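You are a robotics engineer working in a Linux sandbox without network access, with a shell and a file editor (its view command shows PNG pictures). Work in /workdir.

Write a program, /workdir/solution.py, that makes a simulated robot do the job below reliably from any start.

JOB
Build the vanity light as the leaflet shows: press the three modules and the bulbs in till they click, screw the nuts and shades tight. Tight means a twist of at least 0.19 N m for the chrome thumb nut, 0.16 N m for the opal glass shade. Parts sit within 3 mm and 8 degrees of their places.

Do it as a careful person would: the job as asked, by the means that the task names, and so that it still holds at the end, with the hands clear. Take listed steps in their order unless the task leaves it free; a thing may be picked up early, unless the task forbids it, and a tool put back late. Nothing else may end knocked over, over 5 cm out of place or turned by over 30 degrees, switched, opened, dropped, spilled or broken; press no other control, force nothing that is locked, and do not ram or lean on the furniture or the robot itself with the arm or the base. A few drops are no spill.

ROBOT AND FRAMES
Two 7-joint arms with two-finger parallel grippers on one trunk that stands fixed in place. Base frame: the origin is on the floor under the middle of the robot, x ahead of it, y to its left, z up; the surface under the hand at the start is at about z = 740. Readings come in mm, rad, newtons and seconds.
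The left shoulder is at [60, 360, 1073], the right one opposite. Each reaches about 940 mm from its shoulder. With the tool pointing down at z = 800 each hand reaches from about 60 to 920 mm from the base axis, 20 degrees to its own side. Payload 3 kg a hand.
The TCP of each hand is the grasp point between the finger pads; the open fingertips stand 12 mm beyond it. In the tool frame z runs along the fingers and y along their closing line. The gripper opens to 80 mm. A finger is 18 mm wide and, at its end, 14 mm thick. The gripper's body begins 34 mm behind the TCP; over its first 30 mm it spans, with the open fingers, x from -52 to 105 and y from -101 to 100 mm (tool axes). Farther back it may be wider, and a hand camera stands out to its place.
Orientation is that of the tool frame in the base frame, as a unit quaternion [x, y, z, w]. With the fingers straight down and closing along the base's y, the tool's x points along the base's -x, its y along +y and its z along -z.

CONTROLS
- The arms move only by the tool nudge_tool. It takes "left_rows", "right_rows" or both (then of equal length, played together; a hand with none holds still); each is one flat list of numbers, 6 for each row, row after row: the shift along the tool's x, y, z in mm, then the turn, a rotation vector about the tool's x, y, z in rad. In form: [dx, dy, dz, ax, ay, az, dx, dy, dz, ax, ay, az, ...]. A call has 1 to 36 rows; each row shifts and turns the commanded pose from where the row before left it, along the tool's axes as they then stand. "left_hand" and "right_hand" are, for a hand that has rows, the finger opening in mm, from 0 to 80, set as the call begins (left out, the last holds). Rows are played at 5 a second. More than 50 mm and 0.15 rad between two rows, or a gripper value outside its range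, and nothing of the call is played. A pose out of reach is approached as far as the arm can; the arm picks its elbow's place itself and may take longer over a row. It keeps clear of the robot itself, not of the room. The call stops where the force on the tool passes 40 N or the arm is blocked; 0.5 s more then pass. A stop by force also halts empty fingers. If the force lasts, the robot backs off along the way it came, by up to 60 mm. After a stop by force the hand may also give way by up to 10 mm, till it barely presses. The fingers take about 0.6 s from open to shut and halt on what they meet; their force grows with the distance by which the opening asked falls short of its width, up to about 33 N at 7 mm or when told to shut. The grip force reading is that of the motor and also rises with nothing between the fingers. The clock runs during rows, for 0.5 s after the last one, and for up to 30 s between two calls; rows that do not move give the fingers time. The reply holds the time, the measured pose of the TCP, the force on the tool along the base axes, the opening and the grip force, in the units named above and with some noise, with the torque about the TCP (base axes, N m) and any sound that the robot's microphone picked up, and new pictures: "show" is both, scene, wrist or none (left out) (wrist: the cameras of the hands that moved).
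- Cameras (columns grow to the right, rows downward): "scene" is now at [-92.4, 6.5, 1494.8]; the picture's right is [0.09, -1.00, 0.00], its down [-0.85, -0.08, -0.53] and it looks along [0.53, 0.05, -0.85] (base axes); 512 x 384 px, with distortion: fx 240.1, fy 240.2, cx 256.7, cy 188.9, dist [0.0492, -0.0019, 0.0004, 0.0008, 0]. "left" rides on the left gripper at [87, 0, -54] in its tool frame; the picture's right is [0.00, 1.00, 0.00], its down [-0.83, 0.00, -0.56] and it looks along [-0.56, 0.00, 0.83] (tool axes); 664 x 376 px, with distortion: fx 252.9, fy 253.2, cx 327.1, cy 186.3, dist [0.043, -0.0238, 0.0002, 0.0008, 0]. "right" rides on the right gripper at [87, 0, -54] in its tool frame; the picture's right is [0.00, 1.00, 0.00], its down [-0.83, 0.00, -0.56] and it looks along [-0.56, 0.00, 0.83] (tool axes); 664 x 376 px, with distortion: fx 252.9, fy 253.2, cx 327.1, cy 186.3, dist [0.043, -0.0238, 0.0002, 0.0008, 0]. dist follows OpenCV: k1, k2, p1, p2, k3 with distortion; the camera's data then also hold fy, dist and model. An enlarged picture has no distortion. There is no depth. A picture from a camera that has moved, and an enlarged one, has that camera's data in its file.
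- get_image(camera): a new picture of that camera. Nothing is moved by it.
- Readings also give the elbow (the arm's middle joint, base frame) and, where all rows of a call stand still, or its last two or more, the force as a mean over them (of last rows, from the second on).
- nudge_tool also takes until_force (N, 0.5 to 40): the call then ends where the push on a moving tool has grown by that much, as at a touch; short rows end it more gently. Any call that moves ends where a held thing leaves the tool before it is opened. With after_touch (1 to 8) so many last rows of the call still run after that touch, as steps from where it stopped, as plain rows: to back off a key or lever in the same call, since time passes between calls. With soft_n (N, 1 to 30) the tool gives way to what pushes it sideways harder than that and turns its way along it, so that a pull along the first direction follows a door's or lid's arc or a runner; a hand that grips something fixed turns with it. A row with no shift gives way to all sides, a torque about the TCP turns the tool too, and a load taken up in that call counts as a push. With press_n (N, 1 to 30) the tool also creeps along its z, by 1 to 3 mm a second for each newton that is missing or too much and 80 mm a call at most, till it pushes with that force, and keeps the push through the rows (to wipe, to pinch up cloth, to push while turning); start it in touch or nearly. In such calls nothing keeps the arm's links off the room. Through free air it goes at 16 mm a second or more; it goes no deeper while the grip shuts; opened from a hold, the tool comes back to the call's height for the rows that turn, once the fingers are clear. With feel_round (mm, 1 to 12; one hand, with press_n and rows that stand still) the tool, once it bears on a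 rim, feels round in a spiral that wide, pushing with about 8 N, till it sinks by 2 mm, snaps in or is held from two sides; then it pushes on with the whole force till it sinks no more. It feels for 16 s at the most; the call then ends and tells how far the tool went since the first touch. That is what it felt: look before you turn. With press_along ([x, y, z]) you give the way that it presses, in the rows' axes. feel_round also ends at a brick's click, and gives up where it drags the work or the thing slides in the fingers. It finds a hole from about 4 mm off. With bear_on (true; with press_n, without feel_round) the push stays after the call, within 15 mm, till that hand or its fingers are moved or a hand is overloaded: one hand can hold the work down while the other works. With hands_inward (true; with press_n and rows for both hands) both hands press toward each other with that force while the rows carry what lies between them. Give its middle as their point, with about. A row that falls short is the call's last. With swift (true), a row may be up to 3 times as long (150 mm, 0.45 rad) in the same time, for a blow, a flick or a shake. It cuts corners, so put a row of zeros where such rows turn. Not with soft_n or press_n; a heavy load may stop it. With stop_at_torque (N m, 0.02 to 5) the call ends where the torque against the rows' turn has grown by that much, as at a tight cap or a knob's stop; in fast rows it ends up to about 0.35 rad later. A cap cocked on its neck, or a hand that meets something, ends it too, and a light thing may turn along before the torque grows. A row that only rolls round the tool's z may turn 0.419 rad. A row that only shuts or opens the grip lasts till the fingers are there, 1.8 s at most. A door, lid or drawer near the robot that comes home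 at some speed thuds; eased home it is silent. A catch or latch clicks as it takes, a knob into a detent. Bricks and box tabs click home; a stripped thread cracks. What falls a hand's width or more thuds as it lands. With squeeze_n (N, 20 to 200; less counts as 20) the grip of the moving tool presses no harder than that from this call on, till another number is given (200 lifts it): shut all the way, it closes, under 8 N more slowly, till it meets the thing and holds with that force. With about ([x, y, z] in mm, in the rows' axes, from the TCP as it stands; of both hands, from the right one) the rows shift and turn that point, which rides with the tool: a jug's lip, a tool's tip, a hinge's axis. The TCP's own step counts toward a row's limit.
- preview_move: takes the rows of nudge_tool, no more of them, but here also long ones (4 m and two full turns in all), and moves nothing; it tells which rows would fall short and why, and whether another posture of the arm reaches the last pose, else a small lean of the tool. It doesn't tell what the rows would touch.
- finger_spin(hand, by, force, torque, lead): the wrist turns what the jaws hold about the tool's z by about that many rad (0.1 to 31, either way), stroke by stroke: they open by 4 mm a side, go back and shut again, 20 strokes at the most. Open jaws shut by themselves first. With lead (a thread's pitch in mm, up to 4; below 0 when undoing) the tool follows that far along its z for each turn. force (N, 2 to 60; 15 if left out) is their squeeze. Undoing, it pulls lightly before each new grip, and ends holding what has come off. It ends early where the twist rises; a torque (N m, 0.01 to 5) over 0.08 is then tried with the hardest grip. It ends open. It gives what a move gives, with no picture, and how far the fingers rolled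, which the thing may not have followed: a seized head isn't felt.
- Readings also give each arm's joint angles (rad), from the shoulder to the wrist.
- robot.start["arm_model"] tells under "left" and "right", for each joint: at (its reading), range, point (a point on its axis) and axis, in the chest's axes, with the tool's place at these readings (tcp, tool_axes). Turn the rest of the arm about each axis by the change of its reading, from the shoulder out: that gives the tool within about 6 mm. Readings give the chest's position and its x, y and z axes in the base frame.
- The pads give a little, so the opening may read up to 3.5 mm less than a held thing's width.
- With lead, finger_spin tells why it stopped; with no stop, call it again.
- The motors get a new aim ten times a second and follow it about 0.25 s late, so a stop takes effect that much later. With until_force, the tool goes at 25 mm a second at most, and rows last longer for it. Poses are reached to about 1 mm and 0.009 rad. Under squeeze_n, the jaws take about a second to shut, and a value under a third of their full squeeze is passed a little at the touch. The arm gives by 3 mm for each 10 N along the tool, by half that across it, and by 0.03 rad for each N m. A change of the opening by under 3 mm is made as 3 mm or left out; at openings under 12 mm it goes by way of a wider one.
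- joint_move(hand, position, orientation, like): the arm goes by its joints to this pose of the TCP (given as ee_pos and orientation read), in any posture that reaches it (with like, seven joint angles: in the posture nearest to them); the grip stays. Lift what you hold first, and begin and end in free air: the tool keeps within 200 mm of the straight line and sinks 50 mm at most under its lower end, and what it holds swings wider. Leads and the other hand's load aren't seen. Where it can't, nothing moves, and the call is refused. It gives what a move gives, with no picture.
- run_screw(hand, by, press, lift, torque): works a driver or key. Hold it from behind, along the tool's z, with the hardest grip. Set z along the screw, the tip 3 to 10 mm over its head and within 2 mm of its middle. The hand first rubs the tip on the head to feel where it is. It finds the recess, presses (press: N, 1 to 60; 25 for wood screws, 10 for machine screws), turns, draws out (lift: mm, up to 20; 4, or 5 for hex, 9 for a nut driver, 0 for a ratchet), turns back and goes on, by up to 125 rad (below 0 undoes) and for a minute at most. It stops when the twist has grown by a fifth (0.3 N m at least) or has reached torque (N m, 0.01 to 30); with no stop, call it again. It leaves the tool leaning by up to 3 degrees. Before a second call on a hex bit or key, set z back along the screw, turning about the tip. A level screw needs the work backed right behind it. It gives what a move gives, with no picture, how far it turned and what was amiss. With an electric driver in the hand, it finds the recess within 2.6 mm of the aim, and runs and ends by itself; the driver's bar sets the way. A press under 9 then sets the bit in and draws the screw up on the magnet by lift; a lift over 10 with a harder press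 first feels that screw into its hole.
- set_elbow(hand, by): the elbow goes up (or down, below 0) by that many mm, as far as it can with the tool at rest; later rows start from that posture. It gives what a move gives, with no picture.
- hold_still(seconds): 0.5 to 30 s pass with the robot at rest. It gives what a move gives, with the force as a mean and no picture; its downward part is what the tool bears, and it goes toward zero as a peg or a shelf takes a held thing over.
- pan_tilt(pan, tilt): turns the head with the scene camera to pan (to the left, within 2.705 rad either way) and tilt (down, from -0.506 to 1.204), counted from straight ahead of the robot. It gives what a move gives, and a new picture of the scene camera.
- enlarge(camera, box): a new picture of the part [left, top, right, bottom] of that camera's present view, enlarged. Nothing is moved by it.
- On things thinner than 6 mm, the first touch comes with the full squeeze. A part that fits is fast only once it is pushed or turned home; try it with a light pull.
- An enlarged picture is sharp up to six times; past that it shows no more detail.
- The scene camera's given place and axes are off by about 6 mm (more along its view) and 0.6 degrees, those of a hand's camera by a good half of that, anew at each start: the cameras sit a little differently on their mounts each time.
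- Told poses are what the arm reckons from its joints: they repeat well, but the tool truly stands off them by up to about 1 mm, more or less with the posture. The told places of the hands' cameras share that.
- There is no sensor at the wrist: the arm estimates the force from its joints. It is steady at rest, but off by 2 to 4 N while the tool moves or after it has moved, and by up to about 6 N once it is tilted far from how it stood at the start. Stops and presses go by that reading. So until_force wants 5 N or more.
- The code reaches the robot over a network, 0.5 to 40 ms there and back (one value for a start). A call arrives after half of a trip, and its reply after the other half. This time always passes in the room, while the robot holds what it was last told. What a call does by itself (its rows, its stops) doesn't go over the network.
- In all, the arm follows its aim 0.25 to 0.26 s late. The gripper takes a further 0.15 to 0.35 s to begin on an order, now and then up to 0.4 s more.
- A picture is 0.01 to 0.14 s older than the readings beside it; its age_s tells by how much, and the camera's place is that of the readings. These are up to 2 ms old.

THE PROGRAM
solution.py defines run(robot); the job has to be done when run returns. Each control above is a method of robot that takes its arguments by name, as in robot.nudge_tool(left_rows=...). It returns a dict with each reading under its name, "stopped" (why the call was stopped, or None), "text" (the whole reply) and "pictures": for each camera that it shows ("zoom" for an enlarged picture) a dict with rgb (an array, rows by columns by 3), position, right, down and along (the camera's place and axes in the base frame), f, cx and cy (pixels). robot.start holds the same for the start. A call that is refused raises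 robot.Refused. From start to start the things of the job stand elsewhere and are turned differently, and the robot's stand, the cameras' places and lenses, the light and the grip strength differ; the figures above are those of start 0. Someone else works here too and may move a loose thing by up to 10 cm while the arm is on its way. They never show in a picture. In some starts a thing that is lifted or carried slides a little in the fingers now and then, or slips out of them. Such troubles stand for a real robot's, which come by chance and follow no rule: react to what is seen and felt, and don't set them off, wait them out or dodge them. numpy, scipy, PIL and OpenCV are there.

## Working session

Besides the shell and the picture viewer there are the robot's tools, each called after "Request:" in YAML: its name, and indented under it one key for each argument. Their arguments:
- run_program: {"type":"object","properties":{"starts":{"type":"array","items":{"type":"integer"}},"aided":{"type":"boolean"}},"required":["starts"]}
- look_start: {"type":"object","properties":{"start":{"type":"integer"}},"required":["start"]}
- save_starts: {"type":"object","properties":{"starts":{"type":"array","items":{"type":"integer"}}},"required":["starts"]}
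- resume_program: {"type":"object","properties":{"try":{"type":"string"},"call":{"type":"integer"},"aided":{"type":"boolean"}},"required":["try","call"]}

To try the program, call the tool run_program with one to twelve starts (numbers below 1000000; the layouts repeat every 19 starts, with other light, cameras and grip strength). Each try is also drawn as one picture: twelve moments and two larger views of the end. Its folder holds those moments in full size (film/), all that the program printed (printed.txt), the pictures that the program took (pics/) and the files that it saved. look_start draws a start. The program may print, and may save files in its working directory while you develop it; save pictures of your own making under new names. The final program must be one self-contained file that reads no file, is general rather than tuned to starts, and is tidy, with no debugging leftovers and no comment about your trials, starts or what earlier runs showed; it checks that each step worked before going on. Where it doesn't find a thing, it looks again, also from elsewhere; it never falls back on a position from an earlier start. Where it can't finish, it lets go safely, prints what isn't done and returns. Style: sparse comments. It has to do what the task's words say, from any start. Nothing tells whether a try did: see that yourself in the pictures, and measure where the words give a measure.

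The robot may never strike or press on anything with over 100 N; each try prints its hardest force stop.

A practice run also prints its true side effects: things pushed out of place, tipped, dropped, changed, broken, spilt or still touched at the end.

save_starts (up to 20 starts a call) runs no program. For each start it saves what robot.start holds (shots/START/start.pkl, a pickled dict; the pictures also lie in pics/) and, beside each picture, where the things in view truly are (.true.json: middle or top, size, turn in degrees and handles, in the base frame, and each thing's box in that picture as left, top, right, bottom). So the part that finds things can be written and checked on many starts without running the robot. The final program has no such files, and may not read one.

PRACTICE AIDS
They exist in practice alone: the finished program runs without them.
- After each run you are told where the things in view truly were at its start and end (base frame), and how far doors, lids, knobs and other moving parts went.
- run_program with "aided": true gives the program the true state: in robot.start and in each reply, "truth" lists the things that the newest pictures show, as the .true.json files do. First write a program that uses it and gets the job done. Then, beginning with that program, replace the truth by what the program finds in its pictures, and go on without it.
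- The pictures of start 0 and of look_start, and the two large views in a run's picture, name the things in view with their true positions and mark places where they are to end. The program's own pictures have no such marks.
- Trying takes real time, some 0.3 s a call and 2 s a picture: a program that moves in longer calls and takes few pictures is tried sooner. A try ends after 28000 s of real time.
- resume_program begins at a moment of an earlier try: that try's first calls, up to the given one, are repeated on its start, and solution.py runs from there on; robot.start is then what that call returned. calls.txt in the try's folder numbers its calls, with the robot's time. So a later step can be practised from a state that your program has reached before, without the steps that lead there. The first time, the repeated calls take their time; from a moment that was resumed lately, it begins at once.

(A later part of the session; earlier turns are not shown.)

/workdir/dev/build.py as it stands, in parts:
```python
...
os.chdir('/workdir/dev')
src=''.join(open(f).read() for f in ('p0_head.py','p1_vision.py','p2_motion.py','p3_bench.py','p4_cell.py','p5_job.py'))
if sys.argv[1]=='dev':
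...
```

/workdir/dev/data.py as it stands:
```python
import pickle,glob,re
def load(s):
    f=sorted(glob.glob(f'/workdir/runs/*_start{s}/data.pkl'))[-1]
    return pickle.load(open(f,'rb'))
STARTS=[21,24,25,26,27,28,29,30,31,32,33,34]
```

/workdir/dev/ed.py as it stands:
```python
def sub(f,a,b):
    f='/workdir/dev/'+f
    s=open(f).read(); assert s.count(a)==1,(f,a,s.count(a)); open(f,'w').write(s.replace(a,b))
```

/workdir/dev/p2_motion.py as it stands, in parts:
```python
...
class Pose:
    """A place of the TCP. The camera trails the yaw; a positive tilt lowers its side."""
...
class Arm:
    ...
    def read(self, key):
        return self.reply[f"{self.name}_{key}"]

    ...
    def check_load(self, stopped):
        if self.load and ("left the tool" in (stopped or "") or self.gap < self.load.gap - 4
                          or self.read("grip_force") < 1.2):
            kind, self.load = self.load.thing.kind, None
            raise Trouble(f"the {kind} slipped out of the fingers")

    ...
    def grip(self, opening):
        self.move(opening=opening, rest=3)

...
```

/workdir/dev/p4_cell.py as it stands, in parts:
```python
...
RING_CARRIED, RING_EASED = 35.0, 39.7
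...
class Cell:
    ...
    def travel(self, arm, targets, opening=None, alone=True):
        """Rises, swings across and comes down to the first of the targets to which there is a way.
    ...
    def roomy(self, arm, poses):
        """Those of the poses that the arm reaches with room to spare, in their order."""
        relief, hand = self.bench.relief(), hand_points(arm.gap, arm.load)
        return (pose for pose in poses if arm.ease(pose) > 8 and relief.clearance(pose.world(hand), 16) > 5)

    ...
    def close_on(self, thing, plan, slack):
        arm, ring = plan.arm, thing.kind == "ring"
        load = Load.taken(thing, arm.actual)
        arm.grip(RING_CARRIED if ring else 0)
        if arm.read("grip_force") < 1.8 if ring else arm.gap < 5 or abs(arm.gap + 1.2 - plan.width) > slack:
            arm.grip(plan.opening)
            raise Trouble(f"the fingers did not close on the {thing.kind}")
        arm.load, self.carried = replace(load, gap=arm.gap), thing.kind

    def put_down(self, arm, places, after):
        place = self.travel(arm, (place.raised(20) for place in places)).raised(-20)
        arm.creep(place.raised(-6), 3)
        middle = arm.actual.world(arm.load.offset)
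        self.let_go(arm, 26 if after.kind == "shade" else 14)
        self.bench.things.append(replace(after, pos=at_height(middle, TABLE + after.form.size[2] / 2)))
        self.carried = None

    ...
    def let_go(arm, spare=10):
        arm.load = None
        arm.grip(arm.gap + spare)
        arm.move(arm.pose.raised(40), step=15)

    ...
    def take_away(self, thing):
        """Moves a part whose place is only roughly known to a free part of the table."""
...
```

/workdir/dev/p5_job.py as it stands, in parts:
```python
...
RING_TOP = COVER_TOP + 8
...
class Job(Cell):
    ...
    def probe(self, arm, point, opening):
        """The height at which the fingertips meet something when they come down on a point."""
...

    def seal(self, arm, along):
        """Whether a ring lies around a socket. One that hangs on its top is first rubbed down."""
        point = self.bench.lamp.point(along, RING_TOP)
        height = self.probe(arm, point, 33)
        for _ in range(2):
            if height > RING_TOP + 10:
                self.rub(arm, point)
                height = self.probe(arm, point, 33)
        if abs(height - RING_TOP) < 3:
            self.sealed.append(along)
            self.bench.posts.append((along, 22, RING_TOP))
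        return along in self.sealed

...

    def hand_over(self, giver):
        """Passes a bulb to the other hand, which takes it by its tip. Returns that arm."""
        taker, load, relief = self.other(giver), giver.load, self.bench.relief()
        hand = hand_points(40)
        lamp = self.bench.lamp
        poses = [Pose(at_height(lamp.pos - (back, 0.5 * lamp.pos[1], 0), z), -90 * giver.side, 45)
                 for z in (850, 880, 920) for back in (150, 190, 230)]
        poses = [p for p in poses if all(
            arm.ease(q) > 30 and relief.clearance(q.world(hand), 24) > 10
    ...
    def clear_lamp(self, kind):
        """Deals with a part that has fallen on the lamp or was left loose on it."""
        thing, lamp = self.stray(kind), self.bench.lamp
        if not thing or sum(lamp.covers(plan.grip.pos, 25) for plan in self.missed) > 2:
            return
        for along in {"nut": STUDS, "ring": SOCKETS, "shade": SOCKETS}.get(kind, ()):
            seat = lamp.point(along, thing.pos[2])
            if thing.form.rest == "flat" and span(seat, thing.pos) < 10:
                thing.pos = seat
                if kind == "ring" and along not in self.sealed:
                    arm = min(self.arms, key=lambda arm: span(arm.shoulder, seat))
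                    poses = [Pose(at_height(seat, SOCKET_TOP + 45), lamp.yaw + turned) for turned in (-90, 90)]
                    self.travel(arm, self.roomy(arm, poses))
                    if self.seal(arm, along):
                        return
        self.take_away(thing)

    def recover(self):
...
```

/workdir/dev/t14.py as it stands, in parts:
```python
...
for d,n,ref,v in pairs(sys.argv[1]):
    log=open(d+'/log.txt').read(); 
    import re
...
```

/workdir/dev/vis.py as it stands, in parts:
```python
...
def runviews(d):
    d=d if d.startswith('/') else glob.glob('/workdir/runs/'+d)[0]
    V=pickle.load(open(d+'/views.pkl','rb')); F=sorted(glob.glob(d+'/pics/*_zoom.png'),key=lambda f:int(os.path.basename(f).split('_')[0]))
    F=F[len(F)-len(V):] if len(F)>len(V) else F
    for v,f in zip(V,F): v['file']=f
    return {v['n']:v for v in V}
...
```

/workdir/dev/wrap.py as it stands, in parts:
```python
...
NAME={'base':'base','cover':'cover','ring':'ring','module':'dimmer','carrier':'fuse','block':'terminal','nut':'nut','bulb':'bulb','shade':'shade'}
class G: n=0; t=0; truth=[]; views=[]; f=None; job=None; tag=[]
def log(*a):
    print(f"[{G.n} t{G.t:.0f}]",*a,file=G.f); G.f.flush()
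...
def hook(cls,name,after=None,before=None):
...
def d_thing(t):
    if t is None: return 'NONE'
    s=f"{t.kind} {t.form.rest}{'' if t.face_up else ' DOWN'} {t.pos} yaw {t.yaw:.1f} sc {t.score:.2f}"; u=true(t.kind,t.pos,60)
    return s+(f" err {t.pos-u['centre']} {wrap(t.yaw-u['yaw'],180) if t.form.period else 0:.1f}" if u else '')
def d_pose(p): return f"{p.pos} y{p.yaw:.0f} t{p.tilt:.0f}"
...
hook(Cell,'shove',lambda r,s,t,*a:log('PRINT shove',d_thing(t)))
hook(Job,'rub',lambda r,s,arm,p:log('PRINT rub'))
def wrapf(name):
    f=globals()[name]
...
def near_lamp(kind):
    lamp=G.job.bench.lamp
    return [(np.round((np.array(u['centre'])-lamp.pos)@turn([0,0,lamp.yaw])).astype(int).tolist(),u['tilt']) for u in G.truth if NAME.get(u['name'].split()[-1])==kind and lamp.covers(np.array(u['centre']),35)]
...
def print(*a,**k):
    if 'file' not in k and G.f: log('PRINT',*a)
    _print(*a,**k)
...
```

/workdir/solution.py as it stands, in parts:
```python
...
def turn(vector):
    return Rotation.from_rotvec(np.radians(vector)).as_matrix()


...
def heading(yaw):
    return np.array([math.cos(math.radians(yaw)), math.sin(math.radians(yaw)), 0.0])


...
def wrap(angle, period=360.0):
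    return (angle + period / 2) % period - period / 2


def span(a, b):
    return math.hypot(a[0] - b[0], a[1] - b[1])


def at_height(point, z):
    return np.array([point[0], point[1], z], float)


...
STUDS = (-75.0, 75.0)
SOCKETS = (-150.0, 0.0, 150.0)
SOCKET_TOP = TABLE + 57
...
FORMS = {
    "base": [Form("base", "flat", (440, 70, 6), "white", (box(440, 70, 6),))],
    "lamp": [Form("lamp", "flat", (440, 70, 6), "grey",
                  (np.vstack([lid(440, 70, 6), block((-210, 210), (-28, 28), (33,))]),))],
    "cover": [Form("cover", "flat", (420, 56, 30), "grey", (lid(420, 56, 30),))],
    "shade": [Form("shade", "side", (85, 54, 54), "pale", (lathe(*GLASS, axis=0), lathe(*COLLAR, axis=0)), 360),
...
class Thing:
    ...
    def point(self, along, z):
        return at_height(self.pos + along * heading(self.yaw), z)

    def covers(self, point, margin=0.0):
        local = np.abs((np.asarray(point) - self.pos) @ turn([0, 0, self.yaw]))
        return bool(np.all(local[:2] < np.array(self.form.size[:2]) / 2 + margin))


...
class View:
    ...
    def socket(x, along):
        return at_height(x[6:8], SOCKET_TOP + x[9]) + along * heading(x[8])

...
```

```bash
cd /workdir/runs; grep -H "SLID" 02[0-7]_*/log.txt 01*/log.txt | sed 's/\/log.txt//' | awk '{print}' | cut -c1-120 | head -80; grep -c "inhand ring" 02*/log.txt | awk -F: '{s+=$2} END {print s}'
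```

```text
021_start3:[65 t88]   inhand dimmer err [-0.2 -0.6 -3.1] tilt 1 yaw 0.2 SLID
021_start3:[72 t99]   inhand dimmer err [-0.4  0.3 -3. ] tilt 1 yaw -0.1 SLID
021_start3:[363 t844]   inhand ring err [-1.6  0.3  3.9] tilt 14 yaw 61.7 SLID
024_start0:[364 t799]   inhand ring err [-1.2  0.5  2.5] tilt 2 yaw -22.4 SLID
024_start0:[508 t997]   inhand bulb err [-2.6  0.2  3.7] tilt 4 yaw 1.0 SLID
024_start0:[515 t1006]   inhand bulb err [-1.5  0.6  4. ] tilt 3 yaw 0.6 SLID
024_start2:[73 t102]   inhand dimmer err [-0.7 -0.1 -3.8] tilt 1 yaw 0.3 SLID
024_start3:[343 t770]   inhand ring err [-0.3 -0.2  2.5] tilt 0 yaw 61.0 SLID
024_start3:[374 t814]   inhand ring err [ 0.1 -0.3  3.4] tilt 13 yaw 78.3 SLID
024_start3:[403 t850]   inhand ring err [-1.2  0.4  2.7] tilt 10 yaw 74.2 SLID
024_start3:[463 t938]   inhand bulb err [-3.  -0.3  1. ] tilt 3 yaw -0.7 SLID
024_start3:[470 t947]   inhand bulb err [-2.8  0.2  0.9] tilt 3 yaw -0.8 SLID
024_start3:[501 t994]   inhand bulb err [ -3.7  -0.1 -12.8] tilt 159 yaw -0.9 SLID
024_start5:[328 t751]   inhand ring err [-0.5  0.4  5.9] tilt 11 yaw -87.5 SLID
024_start5:[426 t886]   inhand bulb err [-1.9 -0.1  3.6] tilt 4 yaw 0.9 SLID
024_start5:[433 t896]   inhand bulb err [-1.5  0.2  3.6] tilt 2 yaw 1.0 SLID
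024_start5:[488 t972]   inhand bulb err [ 2.4  0.4 -0.7] tilt 3 yaw -59.0 SLID
024_start6:[334 t779]   inhand ring err [-0.3  0.4  7.3] tilt 11 yaw -67.3 SLID
024_start6:[364 t815]   inhand ring err [-0.2 -0.1  3.3] tilt 5 yaw -85.5 SLID
024_start6:[414 t871]   inhand ring err [-1.1 -0.3  4.9] tilt 12 yaw 86.3 SLID
025_start4:[73 t113]   inhand dimmer err [ 0.6 -0.2 -4.5] tilt 0 yaw -0.4 SLID
025_start4:[79 t124]   inhand dimmer err [ 0.4 -0.2 -4.5] tilt 0 yaw 0.1 SLID
025_start7:[154 t234]   inhand fuse err [ 0.4  0.6 -5.2] tilt 1 yaw 0.5 SLID
025_start7:[159 t244]   inhand fuse err [ 0.4  0.2 -6.5] tilt 1 yaw -0.2 SLID
026_start11:[689 t1487]   inhand bulb err [-0.3 -0.1  2.7] tilt 3 yaw -0.5 SLID
026_start11:[696 t1498]   inhand bulb err [ 0.  -0.2  3.1] tilt 2 yaw -0.0 SLID
026_start12:[388 t962]   inhand ring err [-1.4 -0.4 -2.6] tilt 0 yaw -33.9 SLID
026_start12:[599 t1298]   inhand bulb err [-1.2 -0.8  2.5] tilt 3 yaw 0.1 SLID
026_start13:[442 t1012]   inhand ring err [-0.  -1.1  8.4] tilt 6 yaw 75.4 SLID
026_start13:[483 t1075]   inhand bulb err [-2.6  0.4  1.1] tilt 4 yaw 0.6 SLID
026_start13:[490 t1085]   inhand bulb err [-3.2  0.7  0.7] tilt 4 yaw 0.7 SLID
026_start14:[369 t901]   inhand ring err [-2.1 -0.4  2.7] tilt 10 yaw -14.8 SLID
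026_start14:[400 t945]   inhand ring err [-1.   0.4  4.5] tilt 16 yaw -19.6 SLID
026_start14:[428 t986]   inhand ring err [1.2 0.4 2.9] tilt 10 yaw 9.7 SLID
026_start16:[335 t855]   inhand ring err [-0.2  0.1  2.6] tilt 7 yaw 87.3 SLID
026_start16:[503 t1106]   inhand bulb err [-2.6  0.3  3.4] tilt 4 yaw 0.8 SLID
026_start16:[510 t1116]   inhand bulb err [-1.5 -0.3  3.5] tilt 4 yaw 0.2 SLID
026_start16:[580 t1228]   inhand bulb err [-2.7  0.7  1.5] tilt 4 yaw -12.8 SLID
026_start17:[68 t118]   inhand dimmer err [ 0.8  0.3 -4.4] tilt 0 yaw -0.3 SLID
026_start18:[389 t924]   inhand ring err [-2.4  0.7 -2.3] tilt 20 yaw 82.3 SLID
026_start18:[395 t932]   inhand ring err [-2.4 -0.3 -0.1] tilt 2 yaw 82.4 SLID
026_start18:[484 t1077]   inhand bulb err [-3.6 -0.1  1.5] tilt 127 yaw -14.7 SLID
026_start18:[503 t1110]   inhand bulb err [ 0.8 -0.  -3. ] tilt 2 yaw 9.5 SLID
026_start18:[510 t1121]   inhand bulb err [ 1.3 -0.3 -3.5] tilt 2 yaw 8.8 SLID
026_start7:[660 t1373]   inhand bulb err [0.4 0.  2.8] tilt 118 yaw -10.0 SLID
026_start8:[332 t842]   inhand ring err [-2.3 -0.3 -5.3] tilt 0 yaw 45.5 SLID
026_start8:[391 t923]   inhand ring err [-3.3 -0.9 -0.9] tilt 1 yaw 33.9 SLID
026_start9:[385 t978]   inhand ring err [-0.7 -0.3 -2.4] tilt 0 yaw -44.5 SLID
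026_start9:[463 t1094]   inhand bulb err [ -2.   -0.3 -15.1] tilt 156 yaw 2.7 SLID
027_start36:[208 t326]   inhand cover err [ 2.7 -0.4 -0.3] tilt 0 yaw 0.6 SLID
027_start37:[358 t859]   inhand ring err [ 0.5 -0.1  4.5] tilt 10 yaw 29.4 SLID
027_start37:[543 t1148]   inhand ring err [-0.2  0.3  5.5] tilt 5 yaw 23.7 SLID
027_start39:[532 t1195]   inhand ring err [-0.2  0.   3.3] tilt 0 yaw 82.9 SLID
027_start39:[650 t1402]   inhand ring err [-0.1  0.2  2.3] tilt 179 yaw -14.9 SLID
027_start40:[461 t1118]   inhand ring err [ 0.3 -0.3  2.9] tilt 6 yaw -44.8 SLID
027_start41:[395 t914]   inhand ring err [ 0.6 -0.6  3.2] tilt 10 yaw 75.0 SLID
027_start42:[263 t402]   inhand nut err [2.5 0.3 0.2] tilt 0 yaw -47.1 SLID
027_start42:[332 t672]   inhand nut err [ 2.4 -0.4 -0.1] tilt 0 yaw -21.9 SLID
027_start44:[646 t1361]   inhand ring err [-1.   0.3  5.4] tilt 2 yaw 76.2 SLID
137
```

```bash
cd /workdir/runs; grep -H -E "inhand ring|touch .* ring|probe .*\[" 027_*/log.txt | sed 's/\/log.txt//' | cut -c1-130 | head -90
```

```text
027_start35:[326 t819]   inhand ring err [-1.2 -1.  -0.5] tilt 0 yaw -89.9 
027_start35:[326 t819] touch right ring off [ 0.2  0.6 21.5] dyaw -0.03 yaw 5
027_start35:[355 t860]   inhand ring err [-1.3 -1.1  0.1] tilt 1 yaw 90.0 
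027_start35:[355 t860] touch right ring off [ 0.2  0.3 20.9] dyaw 0.07 yaw 5
027_start35:[386 t904]   inhand ring err [ 1.1 -0.1 -0.9] tilt 1 yaw 87.6 
027_start35:[386 t904] touch left ring off [ 0.1  0.2 21.9] dyaw -0.03 yaw 4
027_start36:[325 t813]   inhand ring err [ 0.1 -0.3 -0.5] tilt 0 yaw 88.6 
027_start36:[325 t813] touch left ring off [ 0.4 -0.7 21.5] dyaw 0.1 yaw -4
027_start36:[354 t853]   inhand ring err [-0.9 -0.1 -0.3] tilt 0 yaw 89.7 
027_start36:[354 t853] touch left ring off [-0.1 -0.1 21.3] dyaw 0.02 yaw -4
027_start36:[415 t953]   inhand ring err [-1.8  0.2 -0.2] tilt 0 yaw 87.9 
027_start36:[415 t953] touch right ring off [-0.   0.2 21.2] dyaw 0.39 yaw -3
027_start37:[358 t859]   inhand ring err [ 0.5 -0.1  4.5] tilt 10 yaw 29.4 SLID
027_start37:[358 t859] touch right ring off [ 0.3 -0.7 15.5] dyaw -0.14 yaw 2
027_start37:[424 t964]   inhand ring err [-0.7 -0.3 -0.3] tilt 0 yaw 62.5 
027_start37:[424 t964] touch left ring off [ 0.4 -0.4 21.3] dyaw -0.0 yaw 1
027_start37:[514 t1106]   inhand ring err [-0.8  0.  -0.2] tilt 0 yaw 0.5 
027_start37:[514 t1106] touch left ring off [ 0.5 -0.  21.2] dyaw 0.0 yaw 1
027_start37:[543 t1148]   inhand ring err [-0.2  0.3  5.5] tilt 5 yaw 23.7 SLID
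027_start37:[543 t1148] touch left ring off [-0.2 -0.7 15.5] dyaw -0.22 yaw 1
027_start37:[606 t1257]   inhand ring err [ 0.7  0.1 -0.7] tilt 179 yaw 75.1 
027_start37:[606 t1257] touch left ring off [ 0.3 -0.  21.7] dyaw -359.52 yaw 181
027_start38:[544 t1122]   inhand ring err [ 0.4  0.1 -0.4] tilt 0 yaw -63.4 
027_start38:[544 t1122] touch left ring off [ 0.4 -0.5 21.4] dyaw 0.25 yaw -1
027_start38:[752 t1451]   inhand ring err [-1.9 -0.7  0.9] tilt 3 yaw -70.3 
027_start38:[752 t1451] touch right ring off [ 0.8 -0.6 33.1] dyaw 0.09 yaw -1
027_start39:[413 t997]   inhand ring err [-0.4 -0.3 -0.5] tilt 0 yaw -45.1 
027_start39:[413 t997] touch left ring off [ 0.  -0.1 21.5] dyaw 0.05 yaw -1
027_start39:[446 t1046]   inhand ring err [ 0.5 -0.  -0.2] tilt 0 yaw 59.1 
027_start39:[446 t1046] touch right ring off [ 0.2 -0.5 21.2] dyaw -0.0 yaw -1
027_start39:[532 t1195]   inhand ring err [-0.2  0.   3.3] tilt 0 yaw 82.9 SLID
027_start39:[532 t1195] touch right ring off [-0.2 -0.2 18.7] dyaw 0.24 yaw -1
027_start39:[650 t1402]   inhand ring err [-0.1  0.2  2.3] tilt 179 yaw -14.9 SLID
027_start39:[650 t1402] touch right ring off [-0.6 -0.4 19.7] dyaw 0.01 yaw 179
027_start40:[391 t999]   inhand ring err [1.6 0.1 0. ] tilt 0 yaw -30.8 
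027_start40:[391 t999] touch left ring off [-0.3  0.  21. ] dyaw -0.02 yaw -5
027_start40:[461 t1118]   inhand ring err [ 0.3 -0.3  2.9] tilt 6 yaw -44.8 SLID
027_start40:[461 t1118] touch left ring off [ 0.6  0.5 17.1] dyaw 0.04 yaw -5
027_start40:[552 t1272]   inhand ring err [-1.9 -0.4  1.7] tilt 3 yaw 23.8 
027_start40:[552 t1272] touch right ring off [ 0.8 -0.  20.3] dyaw 0.08 yaw -5
027_start41:[362 t867]   inhand ring err [ 1.2  0.1 -0.2] tilt 0 yaw 71.6 
027_start41:[362 t867] touch right ring off [-0.1 -0.1 21.2] dyaw -0.03 yaw -6
027_start41:[395 t914]   inhand ring err [ 0.6 -0.6  3.2] tilt 10 yaw 75.0 SLID
027_start41:[395 t914] touch left ring off [ 0.7 -0.6 15.8] dyaw 0.01 yaw -5
027_start41:[424 t953]   inhand ring err [ 0.4 -0.9 -0.2] tilt 0 yaw 81.0 
027_start41:[424 t953] touch left ring off [ 0.2 -0.2 21.2] dyaw 0.05 yaw -5
027_start42:[385 t891]   inhand ring err [-0.3  0.4  1.4] tilt 4 yaw 15.3 
027_start42:[385 t891] touch right ring off [ 0.5 -0.  18.6] dyaw -0.13 yaw -2
027_start44:[363 t922]   inhand ring err [-0.7  0.1 -0.3] tilt 0 yaw -67.2 
027_start44:[363 t922] touch right ring off [ 0.1 -0.3 21.3] dyaw 0.13 yaw 0
027_start44:[448 t1057]   inhand ring err [ 0.2  0.3 -0.3] tilt 0 yaw 86.1 
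027_start44:[448 t1057] touch right ring off [-0.2 -0.2 21.3] dyaw 0.02 yaw 0
027_start44:[588 t1281]   inhand ring err [-2.   0.3  0.3] tilt 0 yaw -87.8 
027_start44:[588 t1281] touch left ring off [-0.3  0.2 20.7] dyaw 0.09 yaw 0
027_start44:[646 t1361]   inhand ring err [-1.   0.3  5.4] tilt 2 yaw 76.2 SLID
027_start44:[646 t1361] touch right ring off [-0.  -0.2 16.6] dyaw 0.04 yaw 0
027_start45:[396 t940]   inhand ring err [ 0.4 -0.   0.3] tilt 0 yaw 57.0 
027_start45:[396 t940] touch left ring off [-0.3  0.1 20.7] dyaw 0.01 yaw 0
027_start45:[467 t1052]   inhand ring err [ 2.2 -0.2  1.5] tilt 0 yaw 40.0 
027_start45:[467 t1052] touch left ring off [ 0.3 -0.5 19.5] dyaw 0.14 yaw 0
027_start46:[406 t971]   inhand ring err [ 0.4 -1.2 -0.3] tilt 0 yaw 45.3 
027_start46:[406 t971] touch left ring off [-0.1 -0.4 21.3] dyaw 0.39 yaw -2
027_start46:[435 t1016]   inhand ring err [ 2.1 -1.  -0.2] tilt 0 yaw 61.7 
027_start46:[435 t1016] touch left ring off [ 0.  -0.  21.2] dyaw -0.07 yaw -2
027_start46:[464 t1057]   inhand ring err [ 0.8 -1.1 -0.2] tilt 0 yaw 88.6 
027_start46:[464 t1057] touch left ring off [-0.3 -0.2 21.2] dyaw 0.07 yaw -2
```

```bash
cd /workdir/dev; cat > e1.py <<'EOF'
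from ed import sub
sub('p2_motion.py','''        if self.load and ("left the tool" in (stopped or "") or self.gap < self.load.gap - 4
                          or self.read("grip_force") < 1.2):
''','''        if self.load and ("left the tool" in (stopped or "") or self.gap < self.load.gap - 4):
''')
sub('p4_cell.py','''        arm.load, self.carried = replace(load, gap=arm.gap), thing.kind
''','''        arm.load, self.carried = replace(load, gap=RING_CARRIED if ring else arm.gap), thing.kind
''')
sub('p4_cell.py','''        self.let_go(arm, 26 if after.kind == "shade" else 14)
''','''        self.let_go(arm, {"shade": 26, "ring": 20}.get(after.kind, 14))
''')
s=open('p5_job.py').read()
a=s.index('    def seal(self'); b=s.index('    def hand_over')
s=s[:a]+'''    def seal(self, arm, along):
        """Whether a ring lies around a socket. One that hangs askew on its top is lifted off by its upper half."""
        lamp = self.bench.lamp
        if self.probe(arm, lamp.point(along, SOCKET_TOP), 0) > SOCKET_TOP + 3:
            self.take_away(Thing(FORMS["ring"][1], lamp.point(along, SOCKET_TOP + 4), lamp.yaw))
        elif abs(self.probe(arm, lamp.point(along, RING_TOP), 33) - RING_TOP) < 3:
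            self.sealed.append(along)
            self.bench.posts.append((along, 22, RING_TOP))
        return along in self.sealed

'''+s[b:]
open('p5_job.py','w').write(s)
sub('p5_job.py','''        if not thing or sum(lamp.covers(plan.grip.pos, 25) for plan in self.missed) > 2:
            return
        for along in {"nut": STUDS, "ring": SOCKETS, "shade": SOCKETS}.get(kind, ()):
            seat = lamp.point(along, thing.pos[2])
            if thing.form.rest == "flat" and span(seat, thing.pos) < 10:
                thing.pos = seat
                if kind == "ring" and along not in self.sealed:
                    arm = min(self.arms, key=lambda arm: span(arm.shoulder, seat))
                    poses = [Pose(at_height(seat, SOCKET_TOP + 45), lamp.yaw + turned) for turned in (-90, 90)]
                    self.travel(arm, self.roomy(arm, poses))
                    if self.seal(arm, along):
                        return
        self.take_away(thing)
''','''        if not thing or sum(lamp.covers(plan.grip.pos, 25) for plan in self.missed) > 3:
            return
        for along in {"nut": STUDS, "ring": SOCKETS, "shade": SOCKETS}.get(kind, ()):
            seat = lamp.point(along, thing.pos[2])
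            if kind == "ring" and along not in self.sealed and span(seat, thing.pos) < 30:
                arm = min(self.arms, key=lambda arm: span(arm.shoulder, seat))
                poses = [Pose(at_height(seat, SOCKET_TOP + 50), lamp.yaw + turned) for turned in (-90, 90)]
                self.travel(arm, self.roomy(arm, poses))
                if self.seal(arm, along) or not self.carried:
                    return
            elif thing.form.rest == "flat" and span(seat, thing.pos) < 10:
                thing.pos = seat
        self.take_away(thing)
''')
sub('wrap.py','''hook(Job,'rub',lambda r,s,arm,p:log('PRINT rub'))
''','''hook(Cell,'take_away',lambda r,s,t:log('PRINT took away',t.kind,[(u['centre'],u['tilt']) for u in G.truth if NAME.get(u['name'].split()[-1])==t.kind]),lambda s,t:log('PRINT take_away',d_thing(t),near_lamp(t.kind)))
hook(Cell,'close_on',lambda r,s,t,p,sl:sl>10 and log('closed',d_pose(p.grip),'rel',round(wrap(p.grip.yaw-s.bench.lamp.yaw)),p.arm.gap,p.arm.read('grip_force'),near_lamp(t.kind)))
''')
EOF
python3 e1.py
cat > x2.py <<'EOF'

def EXTRA(job):
    import random, collections
    rnd=random.SystemRandom(); count=collections.Counter()
    hover=Job.hover
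    def hv(s,arm,along,z,turns,**k):
        seat=hover(s,arm,along,z,turns,**k)
        if arm.load.thing.kind!='ring' or count[along]>=2: return seat
        count[along]+=1
        d=heading(rnd.uniform(0,360))*rnd.uniform(3,7)
        log('PRINT offset',d@turn([0,0,s.bench.lamp.yaw]))
        return replace(seat,pos=seat.pos+d)
    Job.hover=hv
EOF
ls /workdir/runs/027_start42/state_*; ./build.py dev only=ring resume=/workdir/runs/027_start42/state_359.pkl extra=x2.py; python3 -m py_compile ../solution.py
```

```text
/workdir/runs/027_start42/state_0.pkl
/workdir/runs/027_start42/state_150.pkl
/workdir/runs/027_start42/state_206.pkl
/workdir/runs/027_start42/state_240.pkl
/workdir/runs/027_start42/state_306.pkl
/workdir/runs/027_start42/state_359.pkl
/workdir/runs/027_start42/state_88.pkl
1850 lines
```

Request:
resume_program:
  try: "027_start42"
  call: 359
  aided: true

```text
start 42: the program ran to its end; ended at 1312 s after 299 calls; force stops 0; side effects: none; picture: runs/029_start42/film.png
truly, at the start (base frame, mm): lamp base middle [551.0, -102.0, 768.0], turned -92.0 degrees; chrome cover middle [411.0, -63.0, 755.0], turned 77.0 degrees; black seal ring middle [682.0, -25.0, 753.0], turned -103.0 degrees; black seal ring middle [666.0, -97.0, 753.0], turned -103.0 degrees; black seal ring middle [650.0, -169.0, 753.0], turned -103.0 degrees; black dimmer module middle [676.0, -398.0, 750.0], turned -119.0 degrees; red fuse carrier middle [463.0, -543.0, 748.0], turned 64.0 degrees; blue terminal block middle [394.0, -515.0, 749.0], turned 66.0 degrees; chrome thumb nut middle [410.0, -326.0, 748.0], turned -61.0 degrees; chrome thumb nut middle [669.0, 86.0, 748.0], turned 120.0 degrees; capsule bulb middle [607.0, -582.0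, 748.0], turned -106.0 degrees; capsule bulb middle [648.0, -308.0, 748.0], turned -122.0 degrees; capsule bulb middle [416.0, -398.0, 748.0], turned 89.0 degrees; opal glass shade middle [811.0, 143.0, 767.0], turned -50.0 degrees; opal glass shade middle [726.0, 294.0, 767.0], turned 134.0 degrees; opal glass shade middle [495.0, 262.0, 767.0], turned 106.0 degrees
truly, at the end (base frame, mm): lamp base middle [549.0, -101.0, 768.0], turned -92.0 degrees; chrome cover middle [548.0, -101.0, 761.0], turned 88.0 degrees; black seal ring middle [699.0, -29.0, 753.0], turned -109.0 degrees; black seal ring middle [675.0, -99.0, 753.0], turned -110.0 degrees; black seal ring middle [542.0, -244.0, 795.0], turned -161.0 degrees; black dimmer module middle [550.0, -59.0, 758.0], turned -92.0 degrees; chrome thumb nut middle [551.0, -26.0, 784.0], turned -42.0 degrees; chrome thumb nut middle [547.0, -176.0, 784.0], turned 114.0 degrees; capsule bulb middle [607.0, -582.0, 748.0], turned -106.0 degrees; capsule bulb middle [648.0, -308.0, 748.0], turned -122.0 degrees; capsule bulb middle [416.0, -398.0, 748.0], turned 89.0 degrees; opal glass shade middle [811.0, 143.0, 767.0], turned -50.0 degrees; opal glass shade middle [726.0, 294.0, 767.0], turned 134.0 degrees; opal glass shade middle [495.0, 262.0, 767.0], turned 106.0 degrees
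the fingers did not close on the ring; trying again
the fingers did not close on the ring; trying again
the fingers did not close on the ring; trying again
the sockets are not where they were; trying again
the sockets are not where they were; trying again
the lamp's base is not in sight; trying again
the sockets are not where they were; trying again
the sockets are not where they were; trying again
the lamp's base is not in sight; trying again
the sockets are not where they were; trying again
not fitted: ring, ring, ring
```

```bash
cd /workdir/dev; ./L 029_start42 | cut -c1-200 | head -60; W=170 ./D 029_start42 19 50
```

```text
[0 t0] ===== fit_ring(-150.0,) cpu 0
[7 t866] sight right ring flat [ 649.7 -167.7  753. ] yaw -2.6 sc 0.96 err [-0.3  1.3  0. ] 0.0
[7 t866] plan right [ 649.7 -167.7  759. ] y57 t0 open 60.0 room 6 ease 80 -> None
[12 t871] lamp [549.4 -99.9] 87.83 true ([549.0, -101.0, 768.0], -92.0)
[19 t882] picked ring gap 35.5 2.5 offset [ 0.1 -0.   5.7]
[22 t886] PRINT offset [ 5.2 -1.8  0. ]
[26 t894] touch right ring 39.4 off [0.5 0.5 2.5] dyaw 0.11 yaw -2
[31 t901] probe 16.4 
[31 t901] PRINT take_away ring flat [ 543.7 -249.8  801. ] yaw 87.8 sc 0.00 err [-0.3 -5.8  6. ] 0.0 [([-144, 0, 52], 48)]
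[37 t911] PRINT the fingers did not close on the ring; trying again
[41 t917] stray ring flat [ 543.  -245.4  780. ] yaw 0.0 sc 0.75 err [ -1.   -1.4 -15. ] 0.0 | true [([-144, 0, 52], 48)]
[46 t924] probe 16.4 
[46 t924] PRINT take_away ring flat [ 543.6 -249.9  801. ] yaw 87.9 sc 0.00 err [-0.4 -5.9  6. ] 0.0 [([-144, 0, 52], 48)]
[52 t935] PRINT the fingers did not close on the ring; trying again
[56 t939] stray ring flat [ 543.1 -245.3  780. ] yaw 0.0 sc 0.74 err [ -0.9  -1.3 -15. ] 0.0 | true [([-144, 0, 52], 48)]
[61 t946] probe 16.4 
[61 t946] PRINT take_away ring flat [ 543.6 -249.8  801. ] yaw 87.9 sc 0.00 err [-0.4 -5.8  6. ] 0.0 [([-144, 0, 52], 48)]
[67 t957] PRINT the fingers did not close on the ring; trying again
[71 t962] stray ring flat [ 543.2 -245.5  780. ] yaw 0.0 sc 0.75 err [ -0.8  -1.5 -15. ] 0.0 | true [([-144, 0, 52], 48)]
[76 t970] probe 16.3 
[76 t970] PRINT take_away ring flat [ 543.7 -249.8  801. ] yaw 87.9 sc 0.00 err [-0.3 -5.8  6. ] 0.0 [([-144, 0, 52], 48)]
[81 t980] closed [ 543.7 -249.8  811.5] y418 t0 rel -30 36.1 2.2 [([-142, 1, 54], 54)]
[89 t992] PRINT took away ring [([699.0, -29.0, 753.0], 0), ([675.0, -99.0, 753.0], 0), ([542.0, -244.0, 795.0], 47)]
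[113 t1021] survey sha[810 143]0.96; sha[726 294]0.94; sha[495 261]0.49; bul[ 415 -398]0.93; bul[ 604 -582]0.91; bul[ 647 -307]0.88; rin[675 -99]0.93; rin[699 -30]0.88
[116 t1030] sight right ring flat [674.6 -98.4 753. ] yaw 9.9 sc 0.95 err [-0.4  0.6  0. ] 0.0
[116 t1030] plan right [674.6 -98.4 759. ] y25 t0 open 53.0 room 2 ease 98 -> None
[123 t1038] PRINT the sockets are not where they were; trying again
[145 t1063] survey sha[811 143]0.94; sha[493 262]0.87; sha[724 294]0.79; bul[ 648 -307]0.94; bul[ 413 -397]0.90; bul[ 605 -581]0.89; rin[698 -28]0.89; rin[673 -98]0.89
[148 t1078] sight right ring flat [674.5 -98.3 753. ] yaw 8.7 sc 0.95 err [-0.5  0.7  0. ] 0.0
[148 t1078] plan right [674.5 -98.3 762.8] y9 t0 open 60.0 room 6 ease 99 -> None
[155 t1086] PRINT the sockets are not where they were; trying again
[177 t1112] PRINT the lamp's base is not in sight; trying again
[199 t1147] survey sha[810 143]0.96; sha[726 294]0.94; sha[494 260]0.53; bul[ 604 -582]0.92; bul[ 415 -397]0.92; bul[ 647 -307]0.89; rin[673 -98]0.91; rin[699 -30]0.88
[202 t1164] sight right ring flat [674.4 -98.3 753. ] yaw 6.9 sc 0.96 err [-0.6  0.7  0. ] 0.0
[202 t1164] plan right [674.4 -98.3 762.8] y7 t0 open 60.0 room 6 ease 99 -> None
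[209 t1171] PRINT the sockets are not where they were; trying again
[231 t1199] survey sha[811 143]0.94; sha[493 262]0.88; sha[723 293]0.80; bul[ 647 -306]0.93; bul[ 415 -397]0.91; bul[ 605 -581]0.89; rin[698 -28]0.90; rin[673 -98]0.88
[234 t1215] sight right ring flat [674.7 -98.2 753. ] yaw 9.0 sc 0.96 err [-0.3  0.8  0. ] 0.0
[234 t1215] plan right [674.7 -98.2 762.8] y9 t0 open 60.0 room 6 ease 99 -> None
[241 t1224] PRINT the sockets are not where they were; trying again
[263 t1250] PRINT the lamp's base is not in sight; trying again
[285 t1283] survey sha[810 143]0.96; sha[725 294]0.94; sha[495 261]0.53; bul[ 414 -397]0.92; bul[ 604 -581]0.91; bul[ 647 -307]0.88; rin[675 -99]0.91; rin[699 -30]0.90
[288 t1299] sight right ring flat [674.9 -98.2 753. ] yaw 9.5 sc 0.97 err [-0.1  0.8  0. ] 0.0
[288 t1299] plan right [674.9 -98.2 762.8] y10 t0 open 60.0 room 6 ease 99 -> None
[295 t1307] PRINT the sockets are not where they were; trying again
[299 t1312] PRINT not fitted: ring, ring, ring
[299 t1312] END cpu 71
[19 t882]   . r [649.8, -167.7, 783.9] F [-1.2, -1.4, -0.8] g 35.5 2.5 q [ 0.3  0.7  0.   1.9 -0.   0.6 -0.7]   
[19 t882] picked ring gap 35.5 2.5 offset [ 0.1 -0.   5.7]
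[20 t883]   . r [649.8, -168.0, 847.0] F [-1.9, 0.1, 0.5] g 35.5 2.6 q [ 0.3  0.5  0.   1.9 -0.   0.7 -0.7]   
[21 t885]   . r joint_ [544.0, -249.6, 847.7] F [-0.4, 1.4, 2.1] g 35.5 2.9 q [ 0.2  0.3 -0.   2.4  0.   0.5  0.3]   
[22 t886]   . r [543.8, -250.0, 820.3] F [-2.8, 0.9, 0.6] g 35.5 2.4 q [ 0.2  0.3 -0.   2.4  0.   0.4  0.3]   
[22 t886] PRINT offset [ 5.2 -1.8  0. ]
[23 t888]   . r [545.5, -244.9, 813.4] F [-1.4, -0.5, 0.2] g 35.5 2.5 q [ 0.2  0.3 -0.   2.4  0.   0.4  0.3] {'until_force': 7.0}  
[24 t889]   . r [545.5, -245.0, 813.4] F [-1.5, -0.6, 0.2] g 39.4 0.1 q [ 0.2  0.3 -0.   2.4  0.   0.4  0.3] {'right_hand': 39.7}  
[25 t890]   . r [545.7, -243.9, 810.6] F [-0.9, 0.3, 0.1] g 39.4 0.0 q [ 0.2  0.4 -0.   2.4  0.   0.4  0.3] {'until_force': 7.0}  
[26 t894]   . r [546.3, -244.2, 788.2] F [-0.1, 1.3, 1.4] g 39.4 0.0 q [ 0.2  0.4 -0.   2.4  0.   0.4  0.3] {'until_force': 7.0} TOUCH 
[26 t894] touch right ring 39.4 off [0.5 0.5 2.5] dyaw 0.11 yaw -2
[27 t895]   . r [546.2, -244.2, 788.2] F [-0.1, 1.4, 1.3] g 53.5 0.1 q [ 0.2  0.4 -0.   2.4  0.   0.3  0.3] {'right_hand': 53.4}  
[28 t897]   . r [545.4, -244.0, 828.2] F [-2.9, -0.5, -2.4] g 53.5 0.0 q [ 0.2  0.3 -0.   2.4  0.   0.4  0.3]   
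[29 t898]   . r [543.8, -249.9, 844.7] F [-2.1, 0.4, -0.8] g 0.0 23.2 q [ 0.2  0.3 -0.   2.4  0.   0.5  0.3] {'right_hand': 0.0}  
[30 t900]   . r [543.5, -250.0, 825.4] F [-0.6, -0.8, 1.6] g 0.0 23.7 q [ 0.2  0.3 -0.   2.4  0.   0.4  0.3] {'until_force': 7.0} TOUCH 
[31 t901]   . r [543.2, -250.3, 861.0] F [0.3, 1.1, -2.0] g 0.0 23.6 q [ 0.2  0.2 -0.   2.4 -0.   0.5  0.3]   
[31 t901] probe 16.4 
[31 t901] PRINT take_away ring flat [ 543.7 -249.8  801. ] yaw 87.8 sc 0.00 err [-0.3 -5.8  6. ] 0.0 [([-144, 0, 52], 48)]
[32 t903]   . r [543.0, -250.1, 922.4] F [-3.2, 1.6, -0.3] g 0.0 23.8 q [ 0.2  0.1 -0.   2.4  0.   0.7  0.3]   
[33 t903]   . r joint_ [544.2, -250.3, 922.3] F [-3.0, 0.3, -0.2] g 0.0 23.2 q [ 0.2  0.1 -0.   2.4  0.   0.7  0.3]   
[34 t905]   . r [543.5, -249.3, 849.5] F [-0.7, 0.7, 2.4] g 74.2 0.1 q [ 0.2  0.2 -0.   2.4  0.   0.5  0.3] {'right_hand': 74.0}  
[35 t908]   . r [543.6, -249.4, 811.6] F [-0.7, -0.9, 1.0] g 74.2 0.1 q [ 0.2  0.3 -0.   2.4  0.   0.4  0.3] {'until_force': 7.0}  
[36 t910]   . r [543.6, -249.4, 811.5] F [-0.7, -0.9, 1.0] g 35.2 0.0 q [ 0.2  0.3 -0.   2.4  0.   0.4  0.3] {'right_hand': 35.0}  
[37 t911]   . r [543.6, -249.4, 811.6] F [-0.7, -0.8, 1.0] g 74.2 0.0 q [ 0.2  0.3 -0.   2.4  0.   0.4  0.3] {'right_hand': 74.0}  
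[37 t911] PRINT the fingers did not close on the ring; trying again
[38 t913]   . r [543.0, -249.3, 923.2] F [-0.7, -0.7, 0.2] g 74.2 0.1 q [ 0.2  0.1 -0.   2.4  0.   0.7  0.3]   
[39 t915]   . r joint_ [579.0, -192.3, 929.9] F [-2.7, -1.5, 1.3] g 74.2 0.0 q [ 0.3  0.2  0.   2.2 -0.   0.7  0.4]   
[40 t917]   . r [580.3, -190.9, 929.9] F [-2.9, -0.1, 1.1] g 80.0 0.0 q [ 0.3  0.2  0.   2.2 -0.   0.7  0.4] {'right_hand': 80.0}  
[41 t917] stray ring flat [ 543.  -245.4  780. ] yaw 0.0 sc 0.75 err [ -1.   -1.4 -15. ] 0.0 | true [([-144, 0, 52], 48)]
[42 t918]   . r joint_ [543.3, -250.2, 922.4] F [-1.2, 0.5, -0.8] g 80.0 0.0 q [ 0.2  0.1 -0.   2.4  0.   0.7  0.3]   
[43 t919]   . r [543.6, -250.0, 846.4] F [-2.7, 0.7, 1.2] g 80.0 0.1 q [0.2 0.3 0.  2.4 0.  0.5 0.3]   
[44 t921]   . r [543.5, -249.9, 846.4] F [-2.6, 0.8, 1.3] g 0.0 25.3 q [0.2 0.3 0.  2.4 0.  0.5 0.3] {'right_hand': 0.0}  
[45 t923]   . r [543.5, -250.0, 825.4] F [-0.1, 1.1, 3.0] g 0.0 25.2 q [0.2 0.3 0.  2.4 0.  0.4 0.3] {'until_force': 7.0} TOUCH 
[46 t924]   . r [543.1, -249.7, 861.1] F [-0.1, 2.3, -0.3] g 0.0 26.0 q [0.2 0.2 0.  2.4 0.  0.5 0.3]   
[46 t924] probe 16.4 
[46 t924] PRINT take_away ring flat [ 543.6 -249.9  801. ] yaw 87.9 sc 0.00 err [-0.4 -5.9  6. ] 0.0 [([-144, 0, 52], 48)]
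[47 t926]   . r [543.1, -249.7, 922.1] F [-1.9, -2.1, 0.4] g 0.0 25.9 q [0.2 0.1 0.  2.4 0.  0.7 0.3]   
[48 t927]   . r joint_ [543.7, -249.6, 921.9] F [-1.3, 1.0, 1.0] g 0.0 25.8 q [ 0.2  0.1  0.   2.4 -0.   0.7 -0.3]   
[49 t929]   . r [543.6, -250.4, 849.9] F [-2.4, 0.7, -0.3] g 73.8 0.1 q [ 0.2  0.2  0.   2.4 -0.   0.5 -0.2] {'right_hand': 74.0}  
[50 t932]   . r [543.6, -249.9, 811.4] F [-2.7, -0.2, 1.4] g 73.8 0.0 q [ 0.2  0.3  0.   2.4 -0.   0.4 -0.2] {'until_force': 7.0}  
```

```bash
cd /workdir/dev; W=170 ./D 029_start42 76 90; cat see.py; cat vis.py; ls /workdir/runs/029_start42/pics | head -40
```

```text
[76 t970]   . r [543.4, -249.8, 861.5] F [0.3, 1.6, 0.3] g 0.0 25.7 q [ 0.2  0.2  0.   2.4 -0.   0.5  0.3]   
[76 t970] probe 16.3 
[76 t970] PRINT take_away ring flat [ 543.7 -249.8  801. ] yaw 87.9 sc 0.00 err [-0.3 -5.8  6. ] 0.0 [([-144, 0, 52], 48)]
[77 t971]   . r [544.3, -249.9, 922.1] F [-0.8, 0.3, -0.9] g 0.0 25.8 q [ 0.2  0.1  0.   2.4 -0.   0.7  0.3]   
[78 t973]   . r joint_ [544.2, -249.4, 922.1] F [-0.8, -0.9, -0.9] g 0.0 25.8 q [ 0.1  0.1  0.1  2.4 -0.   0.7 -0.8]   
[79 t975]   . r [543.6, -250.3, 849.9] F [-1.1, -1.3, 1.7] g 74.4 0.0 q [ 0.2  0.2  0.   2.4 -0.   0.5 -0.8] {'right_hand': 74.0}  
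[80 t978]   . r [543.2, -249.9, 810.7] F [-0.9, -0.8, 1.9] g 74.4 0.1 q [ 0.2  0.4  0.   2.4 -0.   0.4 -0.8] {'until_force': 7.0}  
[81 t980]   . r [541.7, -249.2, 810.5] F [-4.1, -0.9, 2.0] g 36.1 2.2 q [ 0.2  0.3  0.   2.4 -0.   0.4 -0.8] {'right_hand': 35.0}  
[81 t980] closed [ 543.7 -249.8  811.5] y418 t0 rel -30 36.1 2.2 [([-142, 1, 54], 54)]
[82 t981]   . r [543.7, -249.9, 816.8] F [-1.5, -1.3, 0.2] g 35.4 0.1 q [ 0.2  0.3  0.   2.4 -0.   0.4 -0.8]   
[83 t983]   . r [542.9, -249.8, 846.7] F [-2.4, 1.7, 0.4] g 35.4 0.2 q [ 0.2  0.3  0.   2.4 -0.   0.5 -0.8]   
[84 t984]   . r joint_ [422.9, -190.8, 855.6] F [-0.9, 0.1, -0.3] g 35.4 0.1 q [ 0.4  0.   0.1  2.7 -0.   0.4 -0.3]   
[85 t986]   . r joint_ [429.8, -79.7, 804.5] F [-0.5, -1.9, -1.1] g 35.4 0.0 q [ 0.6  0.3  0.   2.5 -0.   0.3  0.2]   
[86 t987]   . r [429.7, -81.3, 773.5] F [-0.2, 0.5, 1.2] g 35.4 0.0 q [ 0.6  0.4  0.   2.5 -0.   0.2  0.2]   
[87 t989]   . r [429.0, -80.6, 752.5] F [-2.5, 0.1, 0.9] g 35.4 0.1 q [ 0.6  0.5  0.   2.5 -0.   0.2  0.2] {'until_force': 7.0} TOUCH 
[88 t990]   . r [429.2, -79.9, 752.2] F [-2.3, 0.8, -0.1] g 55.4 0.1 q [ 0.6  0.5  0.   2.5 -0.   0.2  0.2] {'right_hand': 55.4}  
[89 t992]   . r [429.0, -80.1, 792.1] F [0.1, 1.5, -1.2] g 55.4 0.0 q [ 0.6  0.3  0.   2.5 -0.   0.3  0.2]   
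[89 t992] PRINT took away ring [([699.0, -29.0, 753.0], 0), ([675.0, -99.0, 753.0], 0), ([542.0, -244.0, 795.0], 47)]
[90 t994]   . r [428.1, -81.1, 921.9] F [-0.8, 0.7, 0.5] g 55.4 0.1 q [ 0.6 -0.   0.   2.5  0.   0.6  0.2]   
from vis import *
# see.py run n[:kind] ...
V=runviews(sys.argv[1]); ims=[]
for a in sys.argv[2:]:
    n,*k=a.split(':'); n=max(m for m in V if m<=int(n)); v=V[n]; img=rgb(v); w=view(v)
    for kk in k:
        if kk in FORMS:
            for t in detect(w,kk): draw(img,w,t); print(n,t.kind,t.form.rest,t.pos,round(t.yaw,1),round(t.score,2))
        else: ims.append(255*w.map(kk)*(0.3+0.7*w.valid))
    cv2.putText(img,f"{n} {v['tag'][-1] if v['tag'] else ''}",(5,15),0,0.5,(255,255,0),1); ims.append(img)
sheet(ims,2 if len(ims)<=4 else 3,'/tmp/a.png',1 if len(ims)<=4 else 0.7)
import sys; sys.path.insert(0,'/workdir/dev')
exec(''.join(open('/workdir/dev/'+f).read() for f in ('p0_head.py','p1_vision.py','p2_motion.py','p3_bench.py','p4_cell.py','p5_job.py')))
from data import *
from show import sheet
np.set_printoptions(precision=2,suppress=True,linewidth=170)
def fingers(v,q,gap=80):
    p,R=q['pose']
    for s in (-1,1):
        pts=np.vstack([block((-11,11),(s*(gap/2-2),s*(gap/2+17)),(13.5,-8)),block((-15,15),(s*gap/2,s*(gap/2+32)),(-34,))])
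        v.hide(pts@R.T+p)
def mk(q,mount=np.zeros(6)):
    v=View(q,mount); fingers(v,q); return v
def draw(img,v,t,col=(255,0,255)):
    R=turn([0,0,t.yaw]); pts,_=outline(v,t.form.pieces,R,t.pos,3.)
    for u in v.pixel(pts@R.T+t.pos).round().astype(int):
        if 0<=u[0]<img.shape[1] and 0<=u[1]<img.shape[0]: img[u[1],u[0]]=col
    u=v.pixel(t.pos).astype(int); cv2.putText(img,f"{t.kind[:3]} {t.form.rest[0]} {t.score:.2f}",(int(u[0])-20,int(u[1])-14),0,0.4,(255,255,0),1)
NAME={'base':'base','cover':'cover','ring':'ring','module':'dimmer','carrier':'fuse','block':'terminal','nut':'nut','bulb':'bulb','shade':'shade'}
def kind(t): return NAME.get(t['name'].split()[-1])
def mapimg(b):
    h=b.relief().heights; im=np.zeros(GRID+(3,),np.uint8); im[b.top]=(30,70,40)
    im[h>0]=(200,140,60); im[h>7]=(230,230,90); im[h>27]=(120,160,255); im[h>50]=(255,255,255); im[(b.clutter>50)]=(255,60,60); im[b.tall]=(200,0,200)
    return np.ascontiguousarray(im[::-1,::-1])
import glob,pickle,os
def runviews(d):
    d=d if d.startswith('/') else glob.glob('/workdir/runs/'+d)[0]
    V=pickle.load(open(d+'/views.pkl','rb')); F=sorted(glob.glob(d+'/pics/*_zoom.png'),key=lambda f:int(os.path.basename(f).split('_')[0]))
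    F=F[len(F)-len(V):] if len(F)>len(V) else F
    for v,f in zip(V,F): v['file']=f
    return {v['n']:v for v in V}
def rgb(v): return np.ascontiguousarray(cv2.imread(v['file'])[:,:,::-1])
def view(v,show_load=False):
    w=View(dict(v['pic'],rgb=rgb(v)),v['mount'],v['green']); pos,axes=v['pose']; inner=v['gap']/2-(0 if show_load else 2)
    finger=np.vstack([block((-11,11),(inner,inner+19),(13.5,-8)),block((-15,15),(inner,inner+34),(-34,))])
    for p in (finger,finger*(1,-1,1)): w.hide(p@axes.T+pos)
    if v['load'] and not show_load:
        k,r,o,a=v['load']; f=[f for f in FORMS[k] if f.rest==r][0]; w.hide((f.body@a.T+o)@axes.T+pos)
    return w
import zlib
def th3(x): return x and Thing(FORMS[x[0]][x[1]],*x[2:])
def bench_of(path):
    st=pickle.loads(zlib.decompress(pickle.load(open(path,'rb')))); b=Bench(); b.__dict__.update(st['bench']); b.lamp=th3(b.lamp); b.things=[th3(t) for t in b.things]; return b
411_zoom.json
411_zoom.png
415_zoom.json
415_zoom.png
416_zoom.json
416_zoom.png
419_zoom.json
419_zoom.png
446_zoom.json
446_zoom.png
461_zoom.json
461_zoom.png
477_zoom.json
477_zoom.png
503_zoom.json
503_zoom.png
506_zoom.json
506_zoom.png
511_zoom.json
511_zoom.png
514_zoom.json
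514_zoom.png
517_zoom.json
517_zoom.png
520_zoom.json
520_zoom.png
523_zoom.json
523_zoom.png
527_zoom.json
527_zoom.png
530_zoom.json
530_zoom.png
535_zoom.json
535_zoom.png
538_zoom.json
538_zoom.png
544_zoom.json
544_zoom.png
547_zoom.json
547_zoom.png
```

```bash
cd /workdir/dev; python3 - <<'EOF'
from vis import *
V=runviews('029_start42'); print([(n,v['tag'][-1] if v['tag'] else '') for n,v in V.items()])
EOF
python3 see.py 029_start42 41 120 123 177:lamp
```

```text
[(7, 'sight'), (11, 'measure_lamp'), (12, 'measure_lamp'), (15, 'pick'), (41, 'stray'), (56, 'stray'), (71, 'stray'), (96, 'overview'), (99, 'overview'), (104, 'overview'), (107, 'overview'), (110, 'overview'), (113, 'overview'), (116, 'sight'), (120, 'measure_lamp'), (123, 'measure_lamp'), (128, 'overview'), (131, 'overview'), (136, 'overview'), (139, 'overview'), (142, 'overview'), (145, 'overview'), (148, 'sight'), (152, 'measure_lamp'), (155, 'measure_lamp'), (160, 'overview'), (163, 'overview'), (168, 'overview'), (171, 'overview'), (174, 'overview'), (177, 'overview'), (182, 'overview'), (185, 'overview'), (190, 'overview'), (193, 'overview'), (196, 'overview'), (199, 'overview'), (202, 'sight'), (206, 'measure_lamp'), (209, 'measure_lamp'), (214, 'overview'), (217, 'overview'), (222, 'overview'), (225, 'overview'), (228, 'overview'), (231, 'overview'), (234, 'sight'), (238, 'measure_lamp'), (241, 'measure_lamp'), (246, 'overview'), (249, 'overview'), (254, 'overview'), (257, 'overview'), (260, 'overview'), (263, 'overview'), (268, 'overview'), (271, 'overview'), (276, 'overview'), (279, 'overview'), (282, 'overview'), (285, 'overview'), (288, 'sight'), (292, 'measure_lamp'), (295, 'measure_lamp')]
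177 lamp flat [293.87 121.39 743.  ] 89.8 0.46
177 lamp flat [ 292.83 -146.04  743.  ] 89.8 0.46
```

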